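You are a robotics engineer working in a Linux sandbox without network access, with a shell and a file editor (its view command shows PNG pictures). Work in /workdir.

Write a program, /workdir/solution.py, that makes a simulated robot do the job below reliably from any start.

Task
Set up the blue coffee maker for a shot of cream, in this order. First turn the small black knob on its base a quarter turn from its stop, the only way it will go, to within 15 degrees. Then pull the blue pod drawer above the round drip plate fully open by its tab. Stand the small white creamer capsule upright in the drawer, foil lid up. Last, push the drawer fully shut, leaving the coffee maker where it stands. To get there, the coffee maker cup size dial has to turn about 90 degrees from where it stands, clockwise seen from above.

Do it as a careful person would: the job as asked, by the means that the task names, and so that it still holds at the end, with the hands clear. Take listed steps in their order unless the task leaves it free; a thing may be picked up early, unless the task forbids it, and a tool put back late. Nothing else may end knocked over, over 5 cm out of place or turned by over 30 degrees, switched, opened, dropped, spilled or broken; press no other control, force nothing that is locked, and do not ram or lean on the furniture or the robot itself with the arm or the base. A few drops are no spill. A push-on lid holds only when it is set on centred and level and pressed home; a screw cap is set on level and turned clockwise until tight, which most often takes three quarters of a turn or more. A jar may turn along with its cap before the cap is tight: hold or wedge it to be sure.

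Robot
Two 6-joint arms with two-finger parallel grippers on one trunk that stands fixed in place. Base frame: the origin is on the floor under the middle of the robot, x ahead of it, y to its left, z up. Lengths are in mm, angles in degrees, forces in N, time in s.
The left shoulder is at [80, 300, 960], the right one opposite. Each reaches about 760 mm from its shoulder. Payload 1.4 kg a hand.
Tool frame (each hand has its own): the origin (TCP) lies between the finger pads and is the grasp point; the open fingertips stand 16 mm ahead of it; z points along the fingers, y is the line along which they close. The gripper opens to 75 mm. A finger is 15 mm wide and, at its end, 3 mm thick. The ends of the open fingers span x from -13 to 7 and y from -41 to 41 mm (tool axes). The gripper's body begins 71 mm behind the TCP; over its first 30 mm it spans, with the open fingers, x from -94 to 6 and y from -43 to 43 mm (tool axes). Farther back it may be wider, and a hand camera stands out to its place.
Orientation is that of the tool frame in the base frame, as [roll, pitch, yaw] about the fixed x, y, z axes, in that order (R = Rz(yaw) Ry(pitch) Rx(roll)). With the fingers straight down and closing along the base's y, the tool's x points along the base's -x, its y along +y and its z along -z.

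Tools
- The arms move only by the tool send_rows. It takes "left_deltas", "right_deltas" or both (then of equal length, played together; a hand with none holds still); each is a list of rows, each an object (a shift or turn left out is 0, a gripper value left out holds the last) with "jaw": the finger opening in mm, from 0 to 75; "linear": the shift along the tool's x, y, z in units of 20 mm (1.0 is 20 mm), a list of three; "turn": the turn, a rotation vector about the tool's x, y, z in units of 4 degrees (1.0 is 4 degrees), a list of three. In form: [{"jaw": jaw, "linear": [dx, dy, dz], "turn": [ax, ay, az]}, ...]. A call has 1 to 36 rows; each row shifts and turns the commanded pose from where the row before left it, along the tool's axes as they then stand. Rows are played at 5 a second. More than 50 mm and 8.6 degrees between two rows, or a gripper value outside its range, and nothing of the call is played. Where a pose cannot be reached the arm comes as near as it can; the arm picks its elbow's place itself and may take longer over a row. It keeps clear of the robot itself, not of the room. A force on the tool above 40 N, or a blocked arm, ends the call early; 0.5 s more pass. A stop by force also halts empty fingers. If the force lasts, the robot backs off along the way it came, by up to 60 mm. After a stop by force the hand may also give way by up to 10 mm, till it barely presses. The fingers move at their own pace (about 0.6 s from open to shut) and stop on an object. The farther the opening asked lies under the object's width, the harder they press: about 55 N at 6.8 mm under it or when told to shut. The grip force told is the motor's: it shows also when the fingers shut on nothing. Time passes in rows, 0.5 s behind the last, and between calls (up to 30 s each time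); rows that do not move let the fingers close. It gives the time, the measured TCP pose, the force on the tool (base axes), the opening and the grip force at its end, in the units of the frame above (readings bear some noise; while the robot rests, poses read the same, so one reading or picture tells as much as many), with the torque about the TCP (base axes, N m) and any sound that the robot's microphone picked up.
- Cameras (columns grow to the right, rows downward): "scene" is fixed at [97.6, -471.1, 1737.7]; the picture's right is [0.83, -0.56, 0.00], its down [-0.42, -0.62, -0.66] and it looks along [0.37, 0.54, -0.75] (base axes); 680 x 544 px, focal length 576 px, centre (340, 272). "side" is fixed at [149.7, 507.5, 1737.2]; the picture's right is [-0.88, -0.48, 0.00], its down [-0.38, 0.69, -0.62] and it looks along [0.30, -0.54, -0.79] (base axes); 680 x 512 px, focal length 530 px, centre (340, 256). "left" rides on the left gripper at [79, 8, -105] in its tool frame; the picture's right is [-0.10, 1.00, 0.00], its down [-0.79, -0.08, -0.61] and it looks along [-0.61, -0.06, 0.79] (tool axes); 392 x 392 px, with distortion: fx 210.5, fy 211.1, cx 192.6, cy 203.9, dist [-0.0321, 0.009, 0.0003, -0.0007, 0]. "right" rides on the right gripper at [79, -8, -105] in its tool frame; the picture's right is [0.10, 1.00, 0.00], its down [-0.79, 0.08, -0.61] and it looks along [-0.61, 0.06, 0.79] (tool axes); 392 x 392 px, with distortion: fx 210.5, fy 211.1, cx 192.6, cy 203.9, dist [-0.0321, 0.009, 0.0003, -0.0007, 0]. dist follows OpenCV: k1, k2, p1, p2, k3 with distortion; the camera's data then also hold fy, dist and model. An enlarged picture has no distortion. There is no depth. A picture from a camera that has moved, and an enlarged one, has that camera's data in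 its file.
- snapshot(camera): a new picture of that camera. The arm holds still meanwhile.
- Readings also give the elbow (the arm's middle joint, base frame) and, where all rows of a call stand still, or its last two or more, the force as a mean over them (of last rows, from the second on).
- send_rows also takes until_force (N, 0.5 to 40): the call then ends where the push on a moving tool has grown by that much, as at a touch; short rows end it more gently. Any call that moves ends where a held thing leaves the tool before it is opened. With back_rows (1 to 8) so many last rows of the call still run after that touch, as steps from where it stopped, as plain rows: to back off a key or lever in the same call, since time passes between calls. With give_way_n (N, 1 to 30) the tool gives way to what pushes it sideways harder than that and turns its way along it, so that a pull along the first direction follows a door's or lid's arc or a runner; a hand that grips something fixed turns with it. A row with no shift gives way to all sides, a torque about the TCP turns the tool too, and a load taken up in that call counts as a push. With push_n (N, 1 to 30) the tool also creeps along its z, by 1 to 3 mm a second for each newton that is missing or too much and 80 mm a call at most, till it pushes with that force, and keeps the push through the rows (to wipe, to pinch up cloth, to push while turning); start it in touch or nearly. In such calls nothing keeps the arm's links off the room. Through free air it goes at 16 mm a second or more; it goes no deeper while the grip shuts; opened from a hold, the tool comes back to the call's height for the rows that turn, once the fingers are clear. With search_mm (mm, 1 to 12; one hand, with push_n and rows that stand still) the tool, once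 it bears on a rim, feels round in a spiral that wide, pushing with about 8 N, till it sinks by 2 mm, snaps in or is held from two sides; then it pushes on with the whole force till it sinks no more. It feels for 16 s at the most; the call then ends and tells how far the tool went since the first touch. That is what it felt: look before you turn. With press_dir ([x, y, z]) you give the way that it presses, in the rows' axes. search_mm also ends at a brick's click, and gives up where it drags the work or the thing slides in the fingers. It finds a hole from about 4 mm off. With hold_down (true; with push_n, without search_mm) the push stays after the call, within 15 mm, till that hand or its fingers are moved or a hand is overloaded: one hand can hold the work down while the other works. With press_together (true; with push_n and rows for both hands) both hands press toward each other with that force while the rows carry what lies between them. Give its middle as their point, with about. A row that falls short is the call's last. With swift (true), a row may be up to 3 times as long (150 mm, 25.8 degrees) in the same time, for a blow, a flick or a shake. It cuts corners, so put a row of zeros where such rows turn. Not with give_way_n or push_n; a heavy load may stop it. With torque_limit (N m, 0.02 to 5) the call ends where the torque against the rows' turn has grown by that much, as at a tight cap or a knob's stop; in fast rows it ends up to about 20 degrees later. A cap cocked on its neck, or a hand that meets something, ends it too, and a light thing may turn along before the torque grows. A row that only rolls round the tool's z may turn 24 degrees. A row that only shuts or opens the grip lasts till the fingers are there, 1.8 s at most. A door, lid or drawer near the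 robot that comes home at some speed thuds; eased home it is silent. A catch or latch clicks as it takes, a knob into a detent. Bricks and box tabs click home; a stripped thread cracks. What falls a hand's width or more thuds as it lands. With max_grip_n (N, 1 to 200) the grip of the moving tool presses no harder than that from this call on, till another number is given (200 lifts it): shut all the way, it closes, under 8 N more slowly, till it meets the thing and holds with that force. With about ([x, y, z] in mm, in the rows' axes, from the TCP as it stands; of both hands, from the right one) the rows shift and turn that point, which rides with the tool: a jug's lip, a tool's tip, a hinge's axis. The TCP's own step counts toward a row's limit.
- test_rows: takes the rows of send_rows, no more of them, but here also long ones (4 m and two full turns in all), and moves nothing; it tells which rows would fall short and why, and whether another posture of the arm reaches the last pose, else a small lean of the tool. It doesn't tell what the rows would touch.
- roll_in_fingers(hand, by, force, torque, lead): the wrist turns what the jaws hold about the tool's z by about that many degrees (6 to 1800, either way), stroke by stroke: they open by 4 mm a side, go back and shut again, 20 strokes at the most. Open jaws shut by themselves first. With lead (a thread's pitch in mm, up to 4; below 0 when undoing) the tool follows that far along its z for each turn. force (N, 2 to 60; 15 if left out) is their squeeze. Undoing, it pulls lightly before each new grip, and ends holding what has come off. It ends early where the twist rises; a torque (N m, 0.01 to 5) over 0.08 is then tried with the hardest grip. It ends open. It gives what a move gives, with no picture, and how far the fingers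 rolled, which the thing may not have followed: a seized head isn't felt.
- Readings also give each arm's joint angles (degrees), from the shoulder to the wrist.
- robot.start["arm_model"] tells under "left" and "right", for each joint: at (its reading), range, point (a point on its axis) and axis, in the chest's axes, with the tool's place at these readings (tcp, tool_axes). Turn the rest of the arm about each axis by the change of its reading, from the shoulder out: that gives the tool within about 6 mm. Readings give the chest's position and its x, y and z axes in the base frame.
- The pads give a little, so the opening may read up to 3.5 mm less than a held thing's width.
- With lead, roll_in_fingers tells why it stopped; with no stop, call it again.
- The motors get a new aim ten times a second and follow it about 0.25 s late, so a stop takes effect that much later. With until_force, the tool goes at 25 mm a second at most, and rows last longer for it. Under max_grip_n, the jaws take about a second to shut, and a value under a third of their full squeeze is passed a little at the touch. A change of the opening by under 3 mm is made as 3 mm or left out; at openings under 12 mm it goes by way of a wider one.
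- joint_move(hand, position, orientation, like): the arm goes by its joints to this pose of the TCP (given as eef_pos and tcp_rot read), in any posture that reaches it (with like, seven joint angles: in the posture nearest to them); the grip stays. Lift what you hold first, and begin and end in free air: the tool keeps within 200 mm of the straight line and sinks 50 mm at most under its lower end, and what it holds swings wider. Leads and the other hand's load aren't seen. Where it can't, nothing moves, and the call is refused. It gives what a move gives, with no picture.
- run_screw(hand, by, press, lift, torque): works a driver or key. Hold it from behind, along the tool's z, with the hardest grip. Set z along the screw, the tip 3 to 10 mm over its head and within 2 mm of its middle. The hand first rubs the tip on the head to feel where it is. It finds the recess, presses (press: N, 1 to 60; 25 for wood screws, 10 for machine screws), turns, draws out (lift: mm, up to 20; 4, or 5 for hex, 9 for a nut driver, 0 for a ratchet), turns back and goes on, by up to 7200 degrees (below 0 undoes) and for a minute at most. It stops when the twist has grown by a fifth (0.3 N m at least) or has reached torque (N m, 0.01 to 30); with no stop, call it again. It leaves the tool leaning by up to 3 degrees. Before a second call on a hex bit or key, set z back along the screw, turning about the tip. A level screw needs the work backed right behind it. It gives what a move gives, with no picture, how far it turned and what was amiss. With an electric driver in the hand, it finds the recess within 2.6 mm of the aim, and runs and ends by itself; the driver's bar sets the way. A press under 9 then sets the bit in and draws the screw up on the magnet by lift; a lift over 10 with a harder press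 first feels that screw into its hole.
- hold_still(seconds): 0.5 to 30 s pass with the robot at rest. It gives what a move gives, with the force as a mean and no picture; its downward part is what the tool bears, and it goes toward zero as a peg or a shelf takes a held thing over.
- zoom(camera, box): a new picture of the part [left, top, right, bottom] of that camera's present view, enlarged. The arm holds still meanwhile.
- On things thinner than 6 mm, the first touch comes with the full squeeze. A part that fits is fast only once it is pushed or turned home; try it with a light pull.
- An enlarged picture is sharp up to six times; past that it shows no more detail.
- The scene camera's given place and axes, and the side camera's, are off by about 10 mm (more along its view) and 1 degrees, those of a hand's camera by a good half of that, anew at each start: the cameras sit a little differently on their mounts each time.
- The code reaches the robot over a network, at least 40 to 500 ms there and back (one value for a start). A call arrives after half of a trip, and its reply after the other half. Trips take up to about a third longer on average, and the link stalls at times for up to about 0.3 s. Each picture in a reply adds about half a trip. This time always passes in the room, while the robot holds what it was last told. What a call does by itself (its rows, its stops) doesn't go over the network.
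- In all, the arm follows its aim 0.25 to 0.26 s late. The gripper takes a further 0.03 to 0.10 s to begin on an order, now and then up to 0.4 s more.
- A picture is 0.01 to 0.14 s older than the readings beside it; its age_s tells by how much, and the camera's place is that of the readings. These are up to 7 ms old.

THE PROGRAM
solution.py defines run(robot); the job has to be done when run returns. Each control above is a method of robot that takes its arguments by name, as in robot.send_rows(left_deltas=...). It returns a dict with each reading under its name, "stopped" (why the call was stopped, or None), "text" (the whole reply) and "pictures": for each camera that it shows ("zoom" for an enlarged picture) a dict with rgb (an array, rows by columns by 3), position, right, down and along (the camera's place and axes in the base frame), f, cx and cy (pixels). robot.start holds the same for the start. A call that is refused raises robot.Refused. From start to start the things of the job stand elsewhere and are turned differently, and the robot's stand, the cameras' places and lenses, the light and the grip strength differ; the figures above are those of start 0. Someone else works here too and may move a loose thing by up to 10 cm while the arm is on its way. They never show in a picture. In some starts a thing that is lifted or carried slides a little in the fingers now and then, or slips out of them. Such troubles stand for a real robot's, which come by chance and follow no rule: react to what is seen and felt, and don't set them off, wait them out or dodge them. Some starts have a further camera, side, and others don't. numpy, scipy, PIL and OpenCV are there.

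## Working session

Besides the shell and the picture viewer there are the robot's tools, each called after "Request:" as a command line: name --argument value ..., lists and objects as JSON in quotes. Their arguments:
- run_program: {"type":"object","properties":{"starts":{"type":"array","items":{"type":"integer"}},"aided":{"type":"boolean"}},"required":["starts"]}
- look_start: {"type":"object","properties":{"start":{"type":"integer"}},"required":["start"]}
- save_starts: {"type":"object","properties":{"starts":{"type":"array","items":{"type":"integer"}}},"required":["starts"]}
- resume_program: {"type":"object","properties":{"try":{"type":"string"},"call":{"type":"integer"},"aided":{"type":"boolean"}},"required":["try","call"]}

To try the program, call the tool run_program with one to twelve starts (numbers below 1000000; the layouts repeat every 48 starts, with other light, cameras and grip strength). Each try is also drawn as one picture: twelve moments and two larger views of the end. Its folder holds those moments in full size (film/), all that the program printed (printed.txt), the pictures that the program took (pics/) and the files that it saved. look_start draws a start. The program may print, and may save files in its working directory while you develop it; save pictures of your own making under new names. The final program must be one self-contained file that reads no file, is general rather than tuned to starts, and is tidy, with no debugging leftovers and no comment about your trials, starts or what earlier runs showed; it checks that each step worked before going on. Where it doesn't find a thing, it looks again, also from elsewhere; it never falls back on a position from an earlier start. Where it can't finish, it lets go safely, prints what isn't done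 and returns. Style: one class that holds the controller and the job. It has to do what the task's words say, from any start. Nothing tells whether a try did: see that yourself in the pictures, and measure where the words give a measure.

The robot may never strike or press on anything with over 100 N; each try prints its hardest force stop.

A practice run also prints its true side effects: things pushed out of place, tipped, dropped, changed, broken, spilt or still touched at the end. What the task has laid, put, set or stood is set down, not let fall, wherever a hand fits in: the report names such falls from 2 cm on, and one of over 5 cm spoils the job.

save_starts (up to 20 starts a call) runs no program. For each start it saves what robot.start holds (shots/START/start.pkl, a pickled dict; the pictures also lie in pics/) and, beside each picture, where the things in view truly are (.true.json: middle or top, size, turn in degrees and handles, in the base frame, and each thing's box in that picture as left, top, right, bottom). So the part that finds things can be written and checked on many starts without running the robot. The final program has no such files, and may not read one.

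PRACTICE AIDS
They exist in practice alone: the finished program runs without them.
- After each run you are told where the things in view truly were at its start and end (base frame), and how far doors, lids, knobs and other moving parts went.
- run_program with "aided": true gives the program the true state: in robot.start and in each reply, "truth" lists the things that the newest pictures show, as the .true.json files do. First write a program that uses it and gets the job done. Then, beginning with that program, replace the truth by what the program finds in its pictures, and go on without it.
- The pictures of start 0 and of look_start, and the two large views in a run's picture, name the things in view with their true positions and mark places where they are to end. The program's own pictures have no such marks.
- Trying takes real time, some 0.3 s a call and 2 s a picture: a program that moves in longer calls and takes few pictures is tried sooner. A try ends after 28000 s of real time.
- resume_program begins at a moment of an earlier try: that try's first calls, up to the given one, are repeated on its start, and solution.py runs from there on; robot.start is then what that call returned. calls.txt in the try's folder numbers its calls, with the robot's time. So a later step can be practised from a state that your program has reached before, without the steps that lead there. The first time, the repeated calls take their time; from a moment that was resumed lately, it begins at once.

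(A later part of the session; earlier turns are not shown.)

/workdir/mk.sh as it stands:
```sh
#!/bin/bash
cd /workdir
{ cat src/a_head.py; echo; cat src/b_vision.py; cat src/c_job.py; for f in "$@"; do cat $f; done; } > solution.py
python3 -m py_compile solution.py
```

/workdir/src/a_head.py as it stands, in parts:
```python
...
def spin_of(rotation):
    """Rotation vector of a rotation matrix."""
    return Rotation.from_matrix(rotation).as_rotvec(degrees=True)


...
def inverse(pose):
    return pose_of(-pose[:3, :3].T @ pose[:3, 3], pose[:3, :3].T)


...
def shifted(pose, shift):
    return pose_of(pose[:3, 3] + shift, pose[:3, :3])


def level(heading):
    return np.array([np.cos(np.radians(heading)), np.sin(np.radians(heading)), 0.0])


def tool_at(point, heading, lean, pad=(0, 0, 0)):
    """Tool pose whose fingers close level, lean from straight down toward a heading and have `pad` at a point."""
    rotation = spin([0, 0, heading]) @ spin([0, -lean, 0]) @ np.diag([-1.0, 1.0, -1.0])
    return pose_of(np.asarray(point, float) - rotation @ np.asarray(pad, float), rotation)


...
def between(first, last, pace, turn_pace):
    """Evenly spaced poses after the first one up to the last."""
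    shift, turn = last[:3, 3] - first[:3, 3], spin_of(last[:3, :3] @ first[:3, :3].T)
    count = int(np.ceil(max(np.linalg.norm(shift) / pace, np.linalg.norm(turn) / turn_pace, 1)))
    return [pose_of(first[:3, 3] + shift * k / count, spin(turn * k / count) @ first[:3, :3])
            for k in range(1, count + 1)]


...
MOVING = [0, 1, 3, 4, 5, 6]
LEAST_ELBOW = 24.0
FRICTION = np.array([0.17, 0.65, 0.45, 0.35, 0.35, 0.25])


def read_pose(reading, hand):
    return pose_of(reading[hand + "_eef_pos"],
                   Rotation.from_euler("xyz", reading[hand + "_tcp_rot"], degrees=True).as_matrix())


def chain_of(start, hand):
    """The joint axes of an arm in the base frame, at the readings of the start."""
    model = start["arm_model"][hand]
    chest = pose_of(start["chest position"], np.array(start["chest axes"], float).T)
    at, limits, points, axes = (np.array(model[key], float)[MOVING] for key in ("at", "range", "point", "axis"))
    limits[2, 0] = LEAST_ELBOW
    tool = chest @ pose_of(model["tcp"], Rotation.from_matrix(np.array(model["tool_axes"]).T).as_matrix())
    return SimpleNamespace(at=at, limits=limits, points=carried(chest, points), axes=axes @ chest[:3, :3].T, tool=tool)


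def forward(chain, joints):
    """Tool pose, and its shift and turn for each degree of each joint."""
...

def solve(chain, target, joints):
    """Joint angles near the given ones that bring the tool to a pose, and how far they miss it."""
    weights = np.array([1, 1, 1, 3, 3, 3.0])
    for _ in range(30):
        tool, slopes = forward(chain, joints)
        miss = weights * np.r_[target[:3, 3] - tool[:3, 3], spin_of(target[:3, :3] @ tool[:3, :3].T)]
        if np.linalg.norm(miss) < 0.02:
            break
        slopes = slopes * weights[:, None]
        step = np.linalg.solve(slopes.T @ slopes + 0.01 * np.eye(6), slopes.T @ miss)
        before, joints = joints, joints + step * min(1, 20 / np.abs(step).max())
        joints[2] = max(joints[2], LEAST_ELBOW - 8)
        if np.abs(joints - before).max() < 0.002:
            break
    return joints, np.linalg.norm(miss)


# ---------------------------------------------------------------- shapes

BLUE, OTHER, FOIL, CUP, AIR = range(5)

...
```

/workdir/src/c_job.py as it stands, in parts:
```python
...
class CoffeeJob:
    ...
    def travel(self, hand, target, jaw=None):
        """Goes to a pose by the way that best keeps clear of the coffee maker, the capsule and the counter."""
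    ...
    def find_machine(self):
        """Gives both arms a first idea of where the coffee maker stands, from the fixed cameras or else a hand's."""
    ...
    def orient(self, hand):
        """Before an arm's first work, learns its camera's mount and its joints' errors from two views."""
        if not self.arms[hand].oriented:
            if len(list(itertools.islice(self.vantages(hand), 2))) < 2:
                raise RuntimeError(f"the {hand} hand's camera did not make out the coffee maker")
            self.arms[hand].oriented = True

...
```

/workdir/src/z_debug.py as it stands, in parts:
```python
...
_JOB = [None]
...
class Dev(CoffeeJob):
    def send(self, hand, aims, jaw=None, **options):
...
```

Request:
run_program --starts '[22,33,5,28,2,3]' --aided true

```text
start 22: the program ran to its end; ended at 203 s after 132 calls; force stops 0; side effects: none; picture: runs/011_start22/film.png
truly, at the start (base frame, mm): coffee maker cup size dial middle [569.0, 149.0, 997.0], turned to 0.0 degrees (shut 0.0, open 120.0); coffee maker pod drawer middle [610.0, 108.0, 1119.0], slid to 0.0 (shut 0.0, open 95.0); plain creamer cup middle [524.0, -40.0, 962.0], turned -52.0 degrees; sideboard drawer middle [581.0, 305.0, 804.0], slid to 0.0 (shut 0.0, open 254.0); silicone bar mat middle [625.0, 325.0, 951.0], turned 0.0 degrees; coffee maker brew button middle [559.0, 76.0, 989.0], slid to -0.0 (shut 0.0, open 3.0); mug middle [589.0, 550.0, 1002.0], turned 0.0 degrees; mug middle [695.0, 432.0, 1001.0], turned -75.0 degrees
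truly, at the end (base frame, mm): coffee maker cup size dial middle [569.0, 150.0, 997.0], turned to 89.5 degrees (shut 0.0, open 120.0); coffee maker pod drawer middle [610.0, 108.0, 1119.0], slid to 0.1 (shut 0.0, open 95.0); plain creamer cup middle [631.0, 106.0, 1124.0], turned -37.0 degrees; sideboard drawer middle [581.0, 305.0, 804.0], slid to 0.0 (shut 0.0, open 254.0); silicone bar mat middle [625.0, 325.0, 951.0], turned 0.0 degrees; coffee maker brew button middle [559.0, 76.0, 989.0], slid to -0.0 (shut 0.0, open 3.0); mug middle [589.0, 550.0, 1002.0], turned 0.0 degrees; mug middle [695.0, 432.0, 1001.0], turned -75.0 degrees
truly, parts that move: coffee maker cup size dial turns from 0 (shut) to 120 (open) degrees: 0 at the start, 0 to 89.5 on the way, 89.5 at the end; coffee maker pod drawer slides from 0 (shut) to 95 (open) mm: 0 at the start, 0 to 95 on the way, 0.1 at the end; sideboard drawer slides from 0 (shut) to 254 (open) mm: 0 at the start, 0 to 0 on the way, 0 at the end; coffee maker brew button slides from 0 (shut) to 3 (open) mm: -0 at the start, -0 to -0 on the way, -0 at the end; coffee maker water lid turns from 0 (shut) to 100 (open) degrees: -0 at the start, -0 to -0 on the way, -0 at the end; air conditioner front grille turns from 0 (shut) to 85 (open) degrees: -0 at the start, -0 to -0 on the way, -0 at the end
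                                                                                                                                                                                                                                                                                                                                                                                                                                                                                                                                                                                                                                                                                                                                                                                                                                                                                                                                                                                                                            
                                                                                                                                                                                                                                                                                                                                                                                                                                                                                                                                                                                                                                                                                                                                                                                                                                                                                                                                                                                                                                                                                                                                                                                                                                                                                                                                                                                                                                                                   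                                                                                        

cpu 27 []

start 33: the program ran to its end; ended at 272 s after 146 calls; force stops 1, the hardest at 40 N; side effects: none; picture: runs/011_start33/film.png
truly, at the start (base frame, mm): coffee maker cup size dial middle [619.0, 99.0, 997.0], turned to 0.0 degrees (shut 0.0, open 120.0); coffee maker pod drawer middle [660.0, 58.0, 1119.0], slid to 0.0 (shut 0.0, open 95.0); plain creamer cup middle [722.0, -97.0, 962.0], turned 177.0 degrees; sideboard drawer middle [631.0, 255.0, 804.0], slid to 0.0 (shut 0.0, open 254.0); silicone bar mat middle [675.0, 275.0, 951.0], turned 0.0 degrees; mug middle [639.0, 500.0, 1002.0], turned 0.0 degrees; coffee maker brew button middle [609.0, 26.0, 989.0], slid to -0.0 (shut 0.0, open 3.0); mug middle [745.0, 382.0, 1001.0], turned -75.0 degrees
truly, at the end (base frame, mm): coffee maker cup size dial middle [619.0, 99.0, 997.0], turned to 89.4 degrees (shut 0.0, open 120.0); coffee maker pod drawer middle [660.0, 58.0, 1119.0], slid to 0.0 (shut 0.0, open 95.0); plain creamer cup middle [722.0, -97.0, 962.0], turned 177.0 degrees; sideboard drawer middle [631.0, 255.0, 804.0], slid to 0.0 (shut 0.0, open 254.0); silicone bar mat middle [675.0, 275.0, 951.0], turned 0.0 degrees; mug middle [639.0, 500.0, 1002.0], turned 0.0 degrees; coffee maker brew button middle [609.0, 26.0, 990.0], slid to -0.0 (shut 0.0, open 3.0); mug middle [745.0, 382.0, 1001.0], turned -75.0 degrees
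truly, parts that move: coffee maker cup size dial turns from 0 (shut) to 120 (open) degrees: 0 at the start, 0 to 89.4 on the way, 89.4 at the end; coffee maker pod drawer slides from 0 (shut) to 95 (open) mm: 0 at the start, 0 to 0 on the way, 0 at the end; sideboard drawer slides from 0 (shut) to 254 (open) mm: 0 at the start, 0 to 0 on the way, 0 at the end; coffee maker brew button slides from 0 (shut) to 3 (open) mm: -0 at the start, -0 to -0 on the way, -0 at the end; coffee maker water lid turns from 0 (shut) to 100 (open) degrees: -0 at the start, -0 to -0 on the way, -0 at the end
                                                                                                                                                                                                                                                                                                                                                                                                                                                                                                                                  
                                                                                                                                                                                                                                                                                                                                                                                                                                                                                                                                                                                                                                                                                                                                                                                                                                                                                                                                                                                                                                                                                                                                                                                                                                                                                                                                       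                                                                                                                                                                                                                    

cpu 52 ['ferry: the capsule is not where it was seen', 'check_load: the right hand does not hold the capsule', 'ferry: the right hand does not hold the capsule', 'check_load: the right hand does not hold the capsule', 'ferry: the right hand does not hold the capsule', 'check_load: the right hand does not hold the capsule', 'ferry: the right hand does not hold the capsule', 'ferry: the right arm was stopped: stopped in row 9 (right', 'ferry: the capsule is not where it was seen']

start 5: the program ran to its end; ended at 633 s after 514 calls; force stops 0; side effects: creamer tipped; picture: runs/011_start5/film.png
truly, at the start (base frame, mm): coffee maker cup size dial middle [619.0, 99.0, 997.0], turned to 0.0 degrees (shut 0.0, open 120.0); coffee maker pod drawer middle [660.0, 58.0, 1119.0], slid to 0.0 (shut 0.0, open 95.0); plain creamer cup middle [691.0, -54.0, 962.0], turned 5.0 degrees; sideboard drawer middle [631.0, 255.0, 804.0], slid to 0.0 (shut 0.0, open 254.0); silicone bar mat middle [675.0, 275.0, 951.0], turned 0.0 degrees; mug middle [639.0, 500.0, 1002.0], turned 0.0 degrees; coffee maker brew button middle [609.0, 26.0, 989.0], slid to -0.0 (shut 0.0, open 3.0); mug middle [745.0, 382.0, 1001.0], turned -75.0 degrees; coffee maker middle [691.0, 54.0, 1088.0], turned -97.0 degrees
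truly, at the end (base frame, mm): coffee maker cup size dial middle [619.0, 99.0, 997.0], turned to 90.2 degrees (shut 0.0, open 120.0); coffee maker pod drawer middle [660.0, 58.0, 1119.0], slid to -0.0 (shut 0.0, open 95.0); plain creamer cup middle [656.0, -75.0, 966.0], turned 131.0 degrees; sideboard drawer middle [631.0, 255.0, 804.0], slid to 0.0 (shut 0.0, open 254.0); silicone bar mat middle [675.0, 275.0, 951.0], turned 0.0 degrees; mug middle [639.0, 500.0, 1002.0], turned 0.0 degrees; coffee maker brew button middle [609.0, 26.0, 989.0], slid to -0.0 (shut 0.0, open 3.0); mug middle [745.0, 382.0, 1001.0], turned -75.0 degrees; coffee maker middle [691.0, 54.0, 1088.0], turned -97.0 degrees
truly, parts that move: coffee maker cup size dial turns from 0 (shut) to 120 (open) degrees: 0 at the start, 0 to 90.2 on the way, 90.2 at the end; coffee maker pod drawer slides from 0 (shut) to 95 (open) mm: 0 at the start, 0 to 0 on the way, -0 at the end; sideboard drawer slides from 0 (shut) to 254 (open) mm: 0 at the start, 0 to 0 on the way, 0 at the end; coffee maker brew button slides from 0 (shut) to 3 (open) mm: -0 at the start, -0 to -0 on the way, -0 at the end; coffee maker water lid turns from 0 (shut) to 100 (open) degrees: -0 at the start, -0 to -0 on the way, -0 at the end
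                                                                                                                                                                                                                                                                                                                                                                                                                                                                                                                                                                                                                                                                                                                                                                                                                                                                                                                  
                                                                                                                                                                                                                                                                                                                                                                                                                                                                                                                                                                                                                                                                                                                                                                                                                                                                                                                                                                                                                                                                                                                                                                                                                                                                                                                                                                                                                                                                                                                                                           

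cpu 105 ['check_load: the right hand does not hold the capsule', 'ferry: the right hand does not hold the capsule']

start 28: the program ran to its end; ended at 210 s after 135 calls; force stops 0; side effects: none; picture: runs/011_start28/film.png
truly, at the start (base frame, mm): coffee maker cup size dial middle [619.0, -1.0, 997.0], turned to 0.0 degrees (shut 0.0, open 120.0); coffee maker pod drawer middle [660.0, -42.0, 1119.0], slid to 0.0 (shut 0.0, open 95.0); plain creamer cup middle [627.0, -205.0, 962.0], turned -93.0 degrees; mug middle [639.0, 400.0, 1002.0], turned 0.0 degrees; sideboard drawer middle [631.0, 155.0, 804.0], slid to 0.0 (shut 0.0, open 254.0); silicone bar mat middle [675.0, 175.0, 951.0], turned 0.0 degrees; coffee maker brew button middle [609.0, -74.0, 989.0], slid to -0.0 (shut 0.0, open 3.0); mug middle [745.0, 282.0, 1001.0], turned -75.0 degrees; quail figurine middle [733.0, 500.0, 1025.0], turned 170.0 degrees; coffee maker middle [691.0, -46.0, 1088.0], turned -97.0 degrees
truly, at the end (base frame, mm): coffee maker cup size dial middle [619.0, -1.0, 997.0], turned to 90.1 degrees (shut 0.0, open 120.0); coffee maker pod drawer middle [660.0, -42.0, 1119.0], slid to 0.0 (shut 0.0, open 95.0); plain creamer cup middle [679.0, -44.0, 1124.0], turned -106.0 degrees; mug middle [639.0, 400.0, 1002.0], turned 0.0 degrees; sideboard drawer middle [631.0, 155.0, 804.0], slid to 0.0 (shut 0.0, open 254.0); silicone bar mat middle [675.0, 175.0, 951.0], turned 0.0 degrees; coffee maker brew button middle [609.0, -74.0, 989.0], slid to -0.0 (shut 0.0, open 3.0); mug middle [745.0, 282.0, 1001.0], turned -75.0 degrees; quail figurine middle [733.0, 500.0, 1025.0], turned 170.0 degrees; coffee maker middle [691.0, -46.0, 1088.0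], turned -97.0 degrees
truly, parts that move: coffee maker cup size dial turns from 0 (shut) to 120 (open) degrees: 0 at the start, 0 to 90.1 on the way, 90.1 at the end; coffee maker pod drawer slides from 0 (shut) to 95 (open) mm: 0 at the start, 0 to 95 on the way, 0 at the end; sideboard drawer slides from 0 (shut) to 254 (open) mm: 0 at the start, 0 to 0 on the way, 0 at the end; coffee maker brew button slides from 0 (shut) to 3 (open) mm: -0 at the start, -0 to -0 on the way, -0 at the end; coffee maker water lid turns from 0 (shut) to 100 (open) degrees: -0 at the start, -0 to -0 on the way, -0 at the end; air conditioner front grille turns from 0 (shut) to 85 (open) degrees: -0 at the start, -0 to -0 on the way, -0 at the end
                                                                                                                                                                                                                                                                                                                                                                                                                                                                                                                                                                                                                                                                                                                                                                                                                                                                                                                                                                                                                            
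                                                                                                                                                                                                                                                                                                                                                                                                                                                                                                                                                                                                                                                                                                                                                                                                                                                                                                                                                                                                                                                                                                                                                                                                                                                                                                                                                                                                                                                                                                                                                           

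cpu 32 []

start 2: the program ran to its end; ended at 268 s after 164 calls; force stops 0; side effects: none; picture: runs/011_start2/film.png
truly, at the start (base frame, mm): coffee maker cup size dial middle [619.0, 99.0, 997.0], turned to 0.0 degrees (shut 0.0, open 120.0); coffee maker pod drawer middle [660.0, 58.0, 1119.0], slid to 0.0 (shut 0.0, open 95.0); plain creamer cup middle [660.0, -61.0, 962.0], turned 35.0 degrees; sideboard drawer middle [631.0, 255.0, 804.0], slid to 0.0 (shut 0.0, open 254.0); silicone bar mat middle [675.0, 275.0, 951.0], turned 0.0 degrees; mug middle [639.0, 500.0, 1002.0], turned 0.0 degrees; coffee maker brew button middle [609.0, 26.0, 989.0], slid to -0.0 (shut 0.0, open 3.0); mug middle [745.0, 382.0, 1001.0], turned -75.0 degrees
truly, at the end (base frame, mm): coffee maker cup size dial middle [619.0, 100.0, 997.0], turned to 90.3 degrees (shut 0.0, open 120.0); coffee maker pod drawer middle [660.0, 59.0, 1119.0], slid to 0.0 (shut 0.0, open 95.0); plain creamer cup middle [681.0, 55.0, 1124.0], turned 56.0 degrees; sideboard drawer middle [631.0, 255.0, 804.0], slid to 0.0 (shut 0.0, open 254.0); silicone bar mat middle [675.0, 275.0, 951.0], turned 0.0 degrees; mug middle [639.0, 500.0, 1002.0], turned 0.0 degrees; coffee maker brew button middle [609.0, 27.0, 989.0], slid to -0.0 (shut 0.0, open 3.0); mug middle [745.0, 382.0, 1001.0], turned -75.0 degrees
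truly, parts that move: coffee maker cup size dial turns from 0 (shut) to 120 (open) degrees: 0 at the start, 0 to 90.3 on the way, 90.3 at the end; coffee maker pod drawer slides from 0 (shut) to 95 (open) mm: 0 at the start, 0 to 95 on the way, 0 at the end; sideboard drawer slides from 0 (shut) to 254 (open) mm: 0 at the start, 0 to 0 on the way, 0 at the end; coffee maker brew button slides from 0 (shut) to 3 (open) mm: -0 at the start, -0 to -0 on the way, -0 at the end; coffee maker water lid turns from 0 (shut) to 100 (open) degrees: -0 at the start, -0 to -0 on the way, -0 at the end; air conditioner front grille turns from 0 (shut) to 85 (open) degrees: -0 at the start, -0 to -0 on the way, -0 at the end
                                                                                                                                                                                                                                                                                                                                                                                                                                                                                                                                                                                                                                                                                                                                                                                                                                                                                                                                                                                                                            
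                                                                                                                                                                                                                                                                                                                                                                                                                                                                                                                                                                                                                                                                                                                                                                                                                                                                                                                                                                                                                                                                                                                                                                                                                                                                                                                                                                                                                                                                                                                                                           

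cpu 36 []

start 3: the program ran to its end; ended at 190 s after 129 calls; force stops 0; side effects: none; picture: runs/011_start3/film.png
truly, at the start (base frame, mm): coffee maker cup size dial middle [569.0, 49.0, 997.0], turned to 0.0 degrees (shut 0.0, open 120.0); coffee maker pod drawer middle [610.0, 8.0, 1119.0], slid to 0.0 (shut 0.0, open 95.0); plain creamer cup middle [495.0, -99.0, 962.0], turned -37.0 degrees; sideboard drawer middle [581.0, 205.0, 804.0], slid to 0.0 (shut 0.0, open 254.0); mug middle [589.0, 450.0, 1002.0], turned 0.0 degrees; coffee maker brew button middle [559.0, -24.0, 989.0], slid to -0.0 (shut 0.0, open 3.0); silicone bar mat middle [625.0, 225.0, 951.0], turned 0.0 degrees; mug middle [695.0, 332.0, 1001.0], turned -75.0 degrees; coffee maker middle [641.0, 4.0, 1088.0], turned -97.0 degrees
truly, at the end (base frame, mm): coffee maker cup size dial middle [569.0, 49.0, 997.0], turned to 90.1 degrees (shut 0.0, open 120.0); coffee maker pod drawer middle [610.0, 8.0, 1119.0], slid to 0.0 (shut 0.0, open 95.0); plain creamer cup middle [631.0, 7.0, 1124.0], turned -36.0 degrees; sideboard drawer middle [581.0, 205.0, 804.0], slid to 0.0 (shut 0.0, open 254.0); mug middle [589.0, 450.0, 1002.0], turned 0.0 degrees; coffee maker brew button middle [559.0, -24.0, 989.0], slid to -0.0 (shut 0.0, open 3.0); silicone bar mat middle [625.0, 225.0, 951.0], turned 0.0 degrees; mug middle [695.0, 332.0, 1001.0], turned -75.0 degrees; coffee maker middle [641.0, 4.0, 1088.0], turned -97.0 degrees
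truly, parts that move: coffee maker cup size dial turns from 0 (shut) to 120 (open) degrees: 0 at the start, 0 to 90.1 on the way, 90.1 at the end; coffee maker pod drawer slides from 0 (shut) to 95 (open) mm: 0 at the start, 0 to 95 on the way, 0 at the end; sideboard drawer slides from 0 (shut) to 254 (open) mm: 0 at the start, 0 to 0 on the way, 0 at the end; coffee maker brew button slides from 0 (shut) to 3 (open) mm: -0 at the start, -0 to -0 on the way, -0 at the end; coffee maker water lid turns from 0 (shut) to 100 (open) degrees: -0 at the start, -0 to -0 on the way, -0 at the end; air conditioner front grille turns from 0 (shut) to 85 (open) degrees: -0 at the start, -0 to -0 on the way, -0 at the end
                                                                                                                                                                                                                                                                                                                                                                                                                                                                                                                                                                                                                                                                                                                                                                                                                                                                                                                                                                                                                            
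                                                                                                                                                                                                                                                                                                                                                                                                                                                                                                                                                                                                                                                                                                                                                                                                                                                                                                                                                                                                                                                                                                                                                                                                                                                                                                                                                                                                                                                                                                                                                           

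cpu 29 []
```

```bash
cd /workdir; cat > lg.sh <<'E'
#!/bin/bash
# lg.sh run from count
grep -v "fit#\|^ *$" /workdir/runs/$1/printed.txt | awk -v p="$2" '$0 ~ p {f=1} f' | head -${3:-40} | sed 's/  */ /g; s/\[ /[/g; s/\. / /g; s/\.\]/]/g; s/ \]/]/g' | cut -c1-${4:-150}
E
chmod +x lg.sh; ./lg.sh 011_start5 "plan_errand" 22; echo; ./lg.sh 011_start33 "plan_errand" 50; grep -A3 TEXT runs/011_start33/printed.txt | cut -c1-500
```

```text
>> plan_errand -> namespace(hand='right', place=array([-120., -135., -3]))
t88.2 rise r n11 [-282.6 -374.9 153.7] h16.9 l55.3 r0.1 miss [-2.4 -0.4 2.2] e [-0.1 -0 -0.5 -0.7 -0.2 -0.3] el116 F [-0 1 -2] w 74.9 0.1 
t91.7 travel r n10 [-234.5 -189.5 157.9] h35.1 l59.7 r-0.2 miss [0.5 0.5 -2.1] e [0.1 0.4 -0.5 -0.6 0.3 -0] el103 F [-2 -2 -2] w 74.9 0.0 
 look r shift [-6.1 6.1 8.4] [1.9 -2.3 -0.8]
t95.9 travel r n6 [-164.2 -180.4 113.4] h40.0 l51.9 r-0.1 miss [0.8 -0.4 -1.6] e [-0.1 0.5 -0.5 0.5 -0.4 -0.1] el85 F [-6 -2 -4] w 74.9 0.0 
 look r shift [0.2 1.1 -3.7] [0.1 -0.3 -0]
t100.3 travel r n8 [-42.2 -135.4 51.2] h28.2 l58.1 r-0.1 miss [-0.4 1 -0.2] e [0 0.7 -0.8 -0 0.2 0.3] el63 F [-10 -4 -3] w 58.1 0.2 
 look r shift [0.6 -1.5 -2.8] [0.3 -0.7 -0.1]
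>> sight_capsule right 14 -> [11 -108.7 -2.6]
t104.2 pick r n7 [-12.8 -120.6 41.9] h28.4 l58.2 r0.1 miss [-0.1 0.8 3.2] e [-0 0.7 -0.2 -0 -0.2 0.3] el42 F [3 0 1] w 58.1 0.0 
>> sight_capsule right 5 -> [9.5 -109.5 -1.7]
t106.5 pick r n4 [-2.6 -116.7 31.6] h27.9 l58.0 r0.1 miss [-0.8 -1.1 0] e [-0 1.6 -2.2 1.2 0.2 0] el34 F [-7 -3 -1] w 58.1 0.2 
>> sight_capsule right 3 -> [10.6 -110.2 -2.7]
t108.4 pick r n2 [1.9 -115 15.5] h28.1 l56.1 r0.1 miss [-2.8 -1.6 -11.1] e [-0.2 0.1 0.2 -1.1 -0.5 -0.3] el22 F [-2 -0 0] w 58.1 0.1 
t109.7 settle r n2 [4.6 -113.1 32.5] h28.5 l58.9 r0.1 miss [0 0.3 5.9] e [-0.1 1.4 -2.9 1.6 -0.1 -0.2] el27 F [-10 -4 -2] w 58.1 0.0 
t111.4 grip r n4 [4.9 -112.5 36.5] h28.4 l59.4 r0.0 miss e [-0.1 0.2 0.1 0.2 -0.1 -0.1] el27 F [7 2 2] w 38.8 0.0 
t113.2 pick r n4 [0.5 -112.7 35.4] h28.5 l57.7 r-0.0 miss [-4.4 -0.3 -17.1] e [-0.2 2.8 -1.3 3.2 -0.2 -0] el19 F [-2 -1 1] w 12.6 0.0 
!! check_load the right hand does not hold the capsule
!! ferry the right hand does not hold the capsule
t119.0 travel r n19 [-296 -370.9 142.8] h16.3 l55.7 r-0.2 miss [0.4 0.1 3.8] e [-0.3 -0.4 0.7 0.5 -0.4 -0.1] el116 F [1 0 2] w 74.9 0.1 
t122.1 park r n11 [-258.1 -389 -65.8] h6.0 l1.4 r-0.5 miss [-2.3 0.2 0.7] e [-0.2 0.9 -0.7 0.2 0 -0.3] el94 F [-7 1 -0] w 74.9 0.0 
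>> survey -> False

>> plan_errand -> namespace(hand='right', place=array([-120., -135., -3]))
t80.9 rise r n11 [-279.3 -364.1 148.7] h17.6 l55.3 r-0.1 miss [0.3 0 2.4] e [-0.1 -0.6 -0.1 -0.4 -0.2 -0.1] el116 F [1 1 1] w 75.0 0.1 
t84.2 travel r n10 [-235.3 -190.1 155.7] h34.9 l59.6 r0.0 miss [-0.3 -0.1 -4.3] e [0.1 0.6 -1.1 -0.1 0.2 -0.1] el104 F [-4 -3 -3] w 75.0 0.1 
 look r shift [-2.1 -8.9 6.7] [0.9 -1 -1.3]
t87.8 travel r n6 [-161.6 -179.2 113.8] h40.1 l52.3 r0.1 miss [3.4 0.8 -1.2] e [0 0.1 -0.6 0.9 -0 -0.2] el85 F [-5 -1 -3] w 75.0 0.0 
 look r shift [-0.1 1.2 -2.4] [0 -0.1 0]
t92.0 travel r n9 [1.1 -175.3 53.7] h23.9 l54.3 r-0.2 miss [2.8 0.5 1.8] e [-0.1 -0.2 1.2 -0.3 0.3 0.5] el41 F [1 1 2] w 58.0 0.0 
 look r shift [2.2 2.2 -1.1] [0.2 -0.2 0.1]
>> sight_capsule right 14 -> None
!! ferry the capsule is not where it was seen
t98.2 travel r n17 [-283 -371.6 142.6] h17.7 l55.1 r0.0 miss [-0.5 -0.3 0.8] e [-0.1 -0.5 0.9 0.2 -0.2 -0.2] el116 F [4 1 2] w 75.0 0.0 
t101.2 park r n11 [-249.3 -391.3 -60.5] h6.9 l0.8 r-0.5 miss [1.1 -1.1 1.9] e [0 0.3 0.5 -0.5 0.2 0.2] el92 F [-8 2 -1] w 75.0 0.1 
>> survey -> False
>> spot_capsule scene 300 -> [54.5 -151 -3]
>> plan_errand -> namespace(hand='right', place=array([-120., -135., -3]))
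t109.0 rise r n11 [-282.5 -372.7 143.1] h17.6 l55.2 r-0.0 miss [-0.1 -1.3 1.3] e [0.2 -0.5 -0.3 -0.6 -0.1 -0.1] el116 F [2 1 -1] w 75.0 0.0 
t114.3 travel r n17 [-1.4 -176.9 53.4] h23.7 l54.1 r0.1 miss [0.1 -0.8 1.6] e [0.2 0.7 -0.2 0.1 -0 -0.2] el44 F [-9 -3 -2] w 58.0 0.0 
 look r shift [2 -2.2 -0.2] [0.1 -0.2 -0.2]
>> sight_capsule right 14 -> [46.8 -147.4 -1.9]
t117.8 pick r n7 [11.7 -164.6 12.7] h23.9 l50.2 r0.1 miss [-11 -6.4 -27.2] e [0.3 4.7 -3.4 4.2 0.2 -0.2] el21 F [-6 -2 4] w 58.0 0.2 
>> sight_capsule right 5 -> [44.6 -146.9 -4.2]
t120.6 pick r n7 [12.4 -163.4 14.2] h23.8 l50.8 r-0.4 miss [-20.9 -11.4 -15.5] e [0.3 5 -6.8 5.5 -0.3 -0.2] el24 F [-8 -4 1] w 58.0 0.1 
>> sight_capsule right 3 -> [45.1 -146.7 -2.8]
t123.5 pick r n7 [11 -162.2 12.1] h23.9 l50.1 r-0.0 miss [-28.2 -12.8 -14.9] e [0.2 4 0.3 3.6 -0.6 -0.1] el17 F [-1 -1 5] w 58.0 0.1 
t125.7 settle r n6 [12.5 -162.2 12.1] h24.2 l50.8 r0.5 miss [-26.7 -12.9 -14.9] e [0.2 7.5 -6.1 8.4 -0.1 -0.5] el24 F [4 0 8] w 58.0 0.0 
t127.8 grip r n4 [12.5 -165.5 16] h23.4 l51.1 r0.1 miss e [0.1 1.7 -2.7 1.2 -0.9 -0.2] el27 F [10 2 2] w 32.1 0.0 
t129.3 pick r n4 [9.7 -167.6 16.1] h23.3 l49.6 r-0.2 miss [-2.8 -2 -15.9] e [0 1.9 1 2.5 -0.9 -0.1] el16 F [-4 -1 5] w 7.0 0.5 
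!! check_load the right hand does not hold the capsule
!! ferry the right hand does not hold the capsule
t134.9 travel r n18 [-285.1 -371.6 142.3] h17.5 l55.1 r0.1 miss [-3.1 0.9 1.1] e [-0.6 -0 0.7 -0.1 -0.7 -0.6] el117 F [2 1 3] w 75.0 0.1 
t137.9 park r n11 [-248.1 -391.4 -64.8] h6.5 l0.7 r-0.7 miss [0.1 0.6 -1.7] e [-0.3 0.3 -0.4 0.4 0.2 -0.3] el93 F [-6 0 -1] w 75.0 0.1 
>> survey -> False
>> spot_capsule scene 300 -> [54.4 -150.9 -3]
>> plan_errand -> namespace(hand='right', place=array([-120., -135., -3]))
t145.8 rise r n11 [-283 -374.9 143.8] h17.7 l55.1 r0.3 miss [-1 -2.4 2.6] e [0.7 -0.5 -0 -0.9 0.5 0] el116 F [1 1 -0] w 75.0 0.0 
t150.9 travel r n17 [-2.1 -172 52.5] h24.2 l53.9 r0.0 miss [-0.5 4.2 0.6] e [-0.1 -0.2 1.4 -0.8 0.1 -0.2] el42 F [-10 -3 -4] w 57.0 0.0 
 look r shift [0.5 -0.5 0.1] [0 -0.1 0]
>> sight_capsule right 14 -> [69.6 -138.3 -8.3]
t155.2 pick r n12 [6.5 -166.9 10.9] h24.1 l48.8 r0.4 miss [-39.1 -17.8 -22.6] e [0.2 8.7 -4.1 9.6 0.5 -0.2] el21 F [-2 -2 13] w 57.0 0.1 
>> sight_capsule right 5 -> [46 -147.2 -6.2]
t158.6 pick r n8 [10.7 -164.1 14.2] h24.0 l50.2 r-0.2 miss [-24 -11.8 -13.4] e [0.2 4 -3.7 3 0.1 -0.3] el21 F [3 0 5] w 57.0 0.1 
>> sight_capsule right 3 -> [45.6 -147.4 -2.7]
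t160.9 pick r n7 [8.2 -164.6 9.7] h24.2 l49.0 r-0.1 miss [-31.5 -14.6 -17.4] e [0.2 3.7 1 2.3 -0.4 -0.3] el16 F [-1 -1 2] w 57.0 0.0 
t163.3 settle r n7 [7.1 -163.1 14.5] h24.6 l50.1 r0.1 miss [-32.6 -13.1 -12.6] e [0.1 9.9 -9.3 9.2 -0.2 -0.3] el28 F [7 2 5] w 57.0 0.2 
t166.4 grip r n4 [9.5 -162.7 51.4] h24.3 l55.7 r0.0 miss e [-0 6.9 -8.3 6.9 -0.3 -0.1] el36 F [9 3 2] w 15.5 0.1 
t168.1 pick r n4 [8.8 -163.9 96.9] h24.4 l60.9 r0.2 miss [-0.7 -1.2 29.4] e [0.1 9.8 -14.1 10.5 -0 -0.2] el38 F [5 2 1] w 0.2 0.1 
!! check_load the right hand does not hold the capsule
!! ferry the right hand does not hold the capsule
t173.2 travel r n17 [-290.4 -375.7 146.7] h17.6 l61.4 r0.7 miss [-8.6 -2.9 5.8] e [1.5 6 -5.9 6.4 1.9 -1] el123 F [1 2 3] w 75.0 0.1 
t176.4 park r n12 [-237.6 -387.6 -59.5] h6.4 l5.0 r1.2 miss [10 4.9 3.8] e [0.1 3.6 -2.6 5.1 2.1 -0.2] el95 F [-7 0 -2] w 75.0 0.1 
TEXT t: 238.4
left_eef_pos: [397.8, 300.3, 881.2]
left_tcp_rot: [-179.4, -0.4, 179.8]
left_wrist_force: [0.2, -0.2, -0.2]
```

```bash
cd /workdir; python3 - <<'E'
s=open('src/a_head.py').read()
i=s.index("def solve("); j=s.index("# ---------------------------------------------------------------- shapes")
s=s[:i]+'''def solve(chain, target, joints):
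    """Joint angles near the given ones that bring the tool to a pose, or nearest to it, and how far they miss it."""
    weights = np.array([1, 1, 1, 3, 3, 3.0])
    for _ in range(30):
        tool, slopes = forward(chain, joints)
        miss = weights * np.r_[target[:3, 3] - tool[:3, 3], spin_of(target[:3, :3] @ tool[:3, :3].T)]
        slopes = slopes * weights[:, None]
        step = np.linalg.solve(slopes.T @ slopes + 0.01 * np.eye(6), slopes.T @ miss)
        if joints[ELBOW] + step[ELBOW] < STRAIGHTEST:
            bend = STRAIGHTEST - joints[ELBOW]
            others = np.delete(slopes, ELBOW, 1)
            step = np.linalg.solve(others.T @ others + 0.01 * np.eye(5), others.T @ (miss - bend * slopes[:, ELBOW]))
            step = np.insert(step, ELBOW, bend)
        if np.abs(step).max() < 0.003:
            break
        joints = joints + step * min(1, 20 / np.abs(step).max())
    return joints, np.linalg.norm(miss)


'''+s[j:]
s=s.replace("LEAST_ELBOW = 24.0\n","ELBOW = 2\nLEAST_ELBOW = 24.0\nSTRAIGHTEST = 4.0\n").replace("limits[2, 0] = LEAST_ELBOW","limits[ELBOW, 0] = LEAST_ELBOW")
open('src/a_head.py','w').write(s)
E
cat > src/x1.py <<'E'

def run(robot):
    job = _JOB[0] = Dev(robot); h = 'right'; arm = job.arms[h]
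    job.find_machine(); job.orient(h)
    job.travel(h, tool_at((-10, -200, 75), 24, 56))
    q0 = job.joints(h); print('q0', q0, job.reading['right_joint angles'])
    def rows_to(goal):
        rows = []; a = arm.aim
        for aim in between(arm.aim, goal, 5, 2):
            step, a = inverse(a) @ aim, aim
            rows.append({"linear": (step[:3, 3] / 20).tolist(), "turn": (spin_of(step[:3, :3]) / 4).tolist()})
        return rows
    for el in (30, 24, 20, 16, 12, 8, 4):
        d = q0[2] - el; q = q0 + np.array([0, 0.48 * d, -d, 0.52 * d, 0, 0]); goal = forward(arm.chain, q)[0]
        r = robot.test_rows(right_deltas=rows_to(goal)); print('EL', el, 'test:', r['text'][:300].replace('\n', ' | '))
        job.send(h, between(arm.aim, goal, 5, 2)); r = job.reading
        print('   joints', r['right_joint angles'], 'read-goal', (read_pose(r, h) - goal)[:3, 3], [l for l in r['text'].split('\n') if not l.startswith(('left_', 'right_', 'chest', 't:'))])
    for extra in (3, 8):
        g2 = shifted(goal, extra * level(17))
        r = robot.test_rows(right_deltas=rows_to(g2)); print('X', extra, 'test:', r['text'][:300].replace('\n', ' | '))
        job.send(h, between(arm.aim, g2, 5, 2)); r = job.reading
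        print('   joints', r['right_joint angles'], 'read-goal', (read_pose(r, h) - goal)[:3, 3], [l for l in r['text'].split('\n') if not l.startswith(('left_', 'right_', 'chest', 't:'))])
    job.send(h, between(arm.aim, forward(arm.chain, q0)[0], 5, 2))
    print((' ' * 1499 + '\n') * 2)
E
./mk.sh src/z_debug.py src/x1.py
```

```text
(no output)
```

Request:
run_program --starts '[33]' --aided true

```text
start 33: the program ran to its end; ended at 34 s after 30 calls; force stops 0; side effects: none; picture: runs/012_start33/film.png
truly, at the start (base frame, mm): coffee maker cup size dial middle [619.0, 99.0, 997.0], turned to 0.0 degrees (shut 0.0, open 120.0); coffee maker pod drawer middle [660.0, 58.0, 1119.0], slid to 0.0 (shut 0.0, open 95.0); plain creamer cup middle [722.0, -97.0, 962.0], turned 177.0 degrees; sideboard drawer middle [631.0, 255.0, 804.0], slid to 0.0 (shut 0.0, open 254.0); silicone bar mat middle [675.0, 275.0, 951.0], turned 0.0 degrees; mug middle [639.0, 500.0, 1002.0], turned 0.0 degrees; coffee maker brew button middle [609.0, 26.0, 989.0], slid to -0.0 (shut 0.0, open 3.0); mug middle [745.0, 382.0, 1001.0], turned -75.0 degrees
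truly, at the end (base frame, mm): coffee maker cup size dial middle [619.0, 99.0, 997.0], turned to 0.0 degrees (shut 0.0, open 120.0); coffee maker pod drawer middle [660.0, 58.0, 1119.0], slid to 0.0 (shut 0.0, open 95.0); plain creamer cup middle [722.0, -97.0, 962.0], turned 177.0 degrees; inside of the coffee maker pod drawer top [680.0, 56.0, 1111.0], turned -97.0 degrees; coffee maker brew button middle [609.0, 26.0, 989.0], slid to -0.0 (shut 0.0, open 3.0); coffee maker middle [691.0, 54.0, 1088.0], turned -97.0 degrees; sideboard drawer middle [631.0, 255.0, 804.0], slid to 0.0 (shut 0.0, open 254.0); coffee maker cord middle [850.0, 39.0, 957.0]; silicone bar mat middle [675.0, 275.0, 951.0], turned 0.0 degrees; coffee maker water lid middle [683.0, 55.0, 1229.0], turned to -0.0 degrees (shut 0.0, open 100.0); coffee maker plug middle [914.0, 60.0, 1000.0], turned -90.0 degrees; mug middle [639.0, 500.0, 1002.0], turned 0.0 degrees; mug middle [745.0, 382.0, 1001.0], turned -75.0 degrees
truly, parts that move: coffee maker cup size dial turns from 0 (shut) to 120 (open) degrees: 0 at the start, 0 to 0 on the way, 0 at the end; coffee maker pod drawer slides from 0 (shut) to 95 (open) mm: 0 at the start, 0 to 0 on the way, 0 at the end; sideboard drawer slides from 0 (shut) to 254 (open) mm: 0 at the start, 0 to 0 on the way, 0 at the end; coffee maker brew button slides from 0 (shut) to 3 (open) mm: -0 at the start, -0 to -0 on the way, -0 at the end; coffee maker water lid turns from 0 (shut) to 100 (open) degrees: -0 at the start, -0 to -0 on the way, -0 at the end
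```

```bash
cd /workdir; ./lg.sh $(ls runs | tail -1) "^q0" 40 330
```

```text
q0 [14.1 42 54.1 27.5 87.2 -2.2] [14.1, 42.0, 0.0, 53.9, 27.6, 87.2, -2.2]
EL 30 test: every row is in reach
t21.8 run r n6 [7.7 -192 92.5] h23.9 l56.6 r-0.2 miss e [-0 0.3 0.4 -0.2 -0 0.1] el30 F [-10 -2 -4] w 75.0 0.1 
 joints [14.1, 53.2, 0.0, 29.7, 40.1, 87.2, -2.3] read-goal [-0.5 0.1 5.6] ["right joints allow a turn about the tool's z of: [120.0, -110.0]"]
EL 24 test: every row is in reach
t23.0 run r n1 [9.7 -191.2 93.6] h23.9 l56.5 r-0.2 miss e [-0 0.1 0.7 -0.4 -0.1 0.1] el23 F [-8 -2 -3] w 75.0 0.0 
 joints [14.2, 56.1, 0.0, 23.8, 43.2, 87.2, -2.3] read-goal [-0.6 0.2 5] ["right joints allow a turn about the tool's z of: [120.0, -110.0]"]
EL 20 test: every row is in reach
t24.3 run r n1 [10.2 -190.9 94.8] h24.0 l56.6 r-0.2 miss e [-0 1 -1.1 0.6 0 0.1] el21 F [-9 -3 -2] w 75.0 0.2 
 joints [14.2, 57.1, 0.0, 21.5, 44.4, 87.2, -2.3] read-goal [-1 0.2 5.3] ["right joints allow a turn about the tool's z of: [120.0, -110.0]"]
EL 16 test: every row is in reach
t25.5 run r n1 [11.1 -190.3 95] h24.0 l56.8 r-0.2 miss e [-0.1 2.3 -4 2.3 0 0.1] el20 F [-4 -1 -0] w 75.0 0.1 
 joints [14.2, 58.5, 0.0, 18.9, 45.6, 87.2, -2.3] read-goal [-0.4 0.6 5] ["right joints allow a turn about the tool's z of: [120.0, -110.0]"]
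EL 12 test: every row is in reach
t26.8 run r n1 [10.5 -189.9 96.5] h24.0 l56.8 r-0.2 miss e [-0.1 1.5 -1.9 1.2 -0 0.1] el17 F [-6 -2 -1] w 75.0 0.0 
 joints [14.3, 58.9, 0.0, 17.6, 46.4, 87.2, -2.3] read-goal [-0.7 1.1 6.2] ["right joints allow a turn about the tool's z of: [120.0, -110.0]"]
EL 8 test: every row is in reach
t28.0 run r n1 [10.6 -191 97.2] h24.0 l56.8 r-0.2 miss e [-0 -1.1 3.4 -1.6 0.1 0.1] el16 F [-4 -2 -1] w 75.0 0.1 
 joints [14.1, 59.0, 0.0, 17.1, 46.7, 87.1, -2.3] read-goal [-0.1 0.1 7] ["right joints allow a turn about the tool's z of: [120.0, -110.0]"]
EL 4 test: every row is in reach
t29.2 run r n1 [10.1 -191 90.5] h24.0 l56.0 r-0.2 miss e [-0 -1.9 4 -2.2 0 0.1] el20 F [-0 1 0] w 75.0 0.1 
 joints [14.2, 59.3, 0.0, 17.6, 46.8, 87.2, -2.3] read-goal [0.5 0.4 0.5] ["right joints allow a turn about the tool's z of: [120.0, -110.0]"]
X 3 test: every row is in reach
t30.4 run r n1 [11 -190.5 96.2] h24.0 l56.8 r-0.2 miss e [-0 0.9 -0.7 0.4 0.1 0.1] el14 F [-3 -1 0] w 75.0 0.1 
 joints [14.2, 59.4, 0.0, 16.8, 46.7, 87.2, -2.3] read-goal [1.7 0.9 6.3] ["right joints allow a turn about the tool's z of: [120.0, -110.0]"]
X 8 test: right hand would fall short: row 1 (row 1: the arm is stretched; short by 3.0 mm and 0.0 degrees; no clear posture reaches the last pose from here; it does with the tool turned by [5.0, -14.0, 0.0] degrees about the base axes)
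t31.8 run r n2 [12.4 -189.5 94.4] h24.0 l57.0 r-0.2 miss e [-0 -3.2 7.8 -4.1 0.1 0.1] el14 F [-3 -1 1] w 75.0 0.0 
 joints [14.2, 60.1, 0.0, 15.9, 46.7, 87.2, -2.3] read-goal [3.2 1.7 4.5] ["right joints allow a turn about the tool's z of: [120.0, -110.0]"]
t34.2 run r n8 [-16.3 -200.6 63.4] h24.0 l55.0 r-0.1 miss e [-0.1 0.7 -2.7 0.9 -0 0.1] el57 F [15 4 3] w 75.0 0.1 
```

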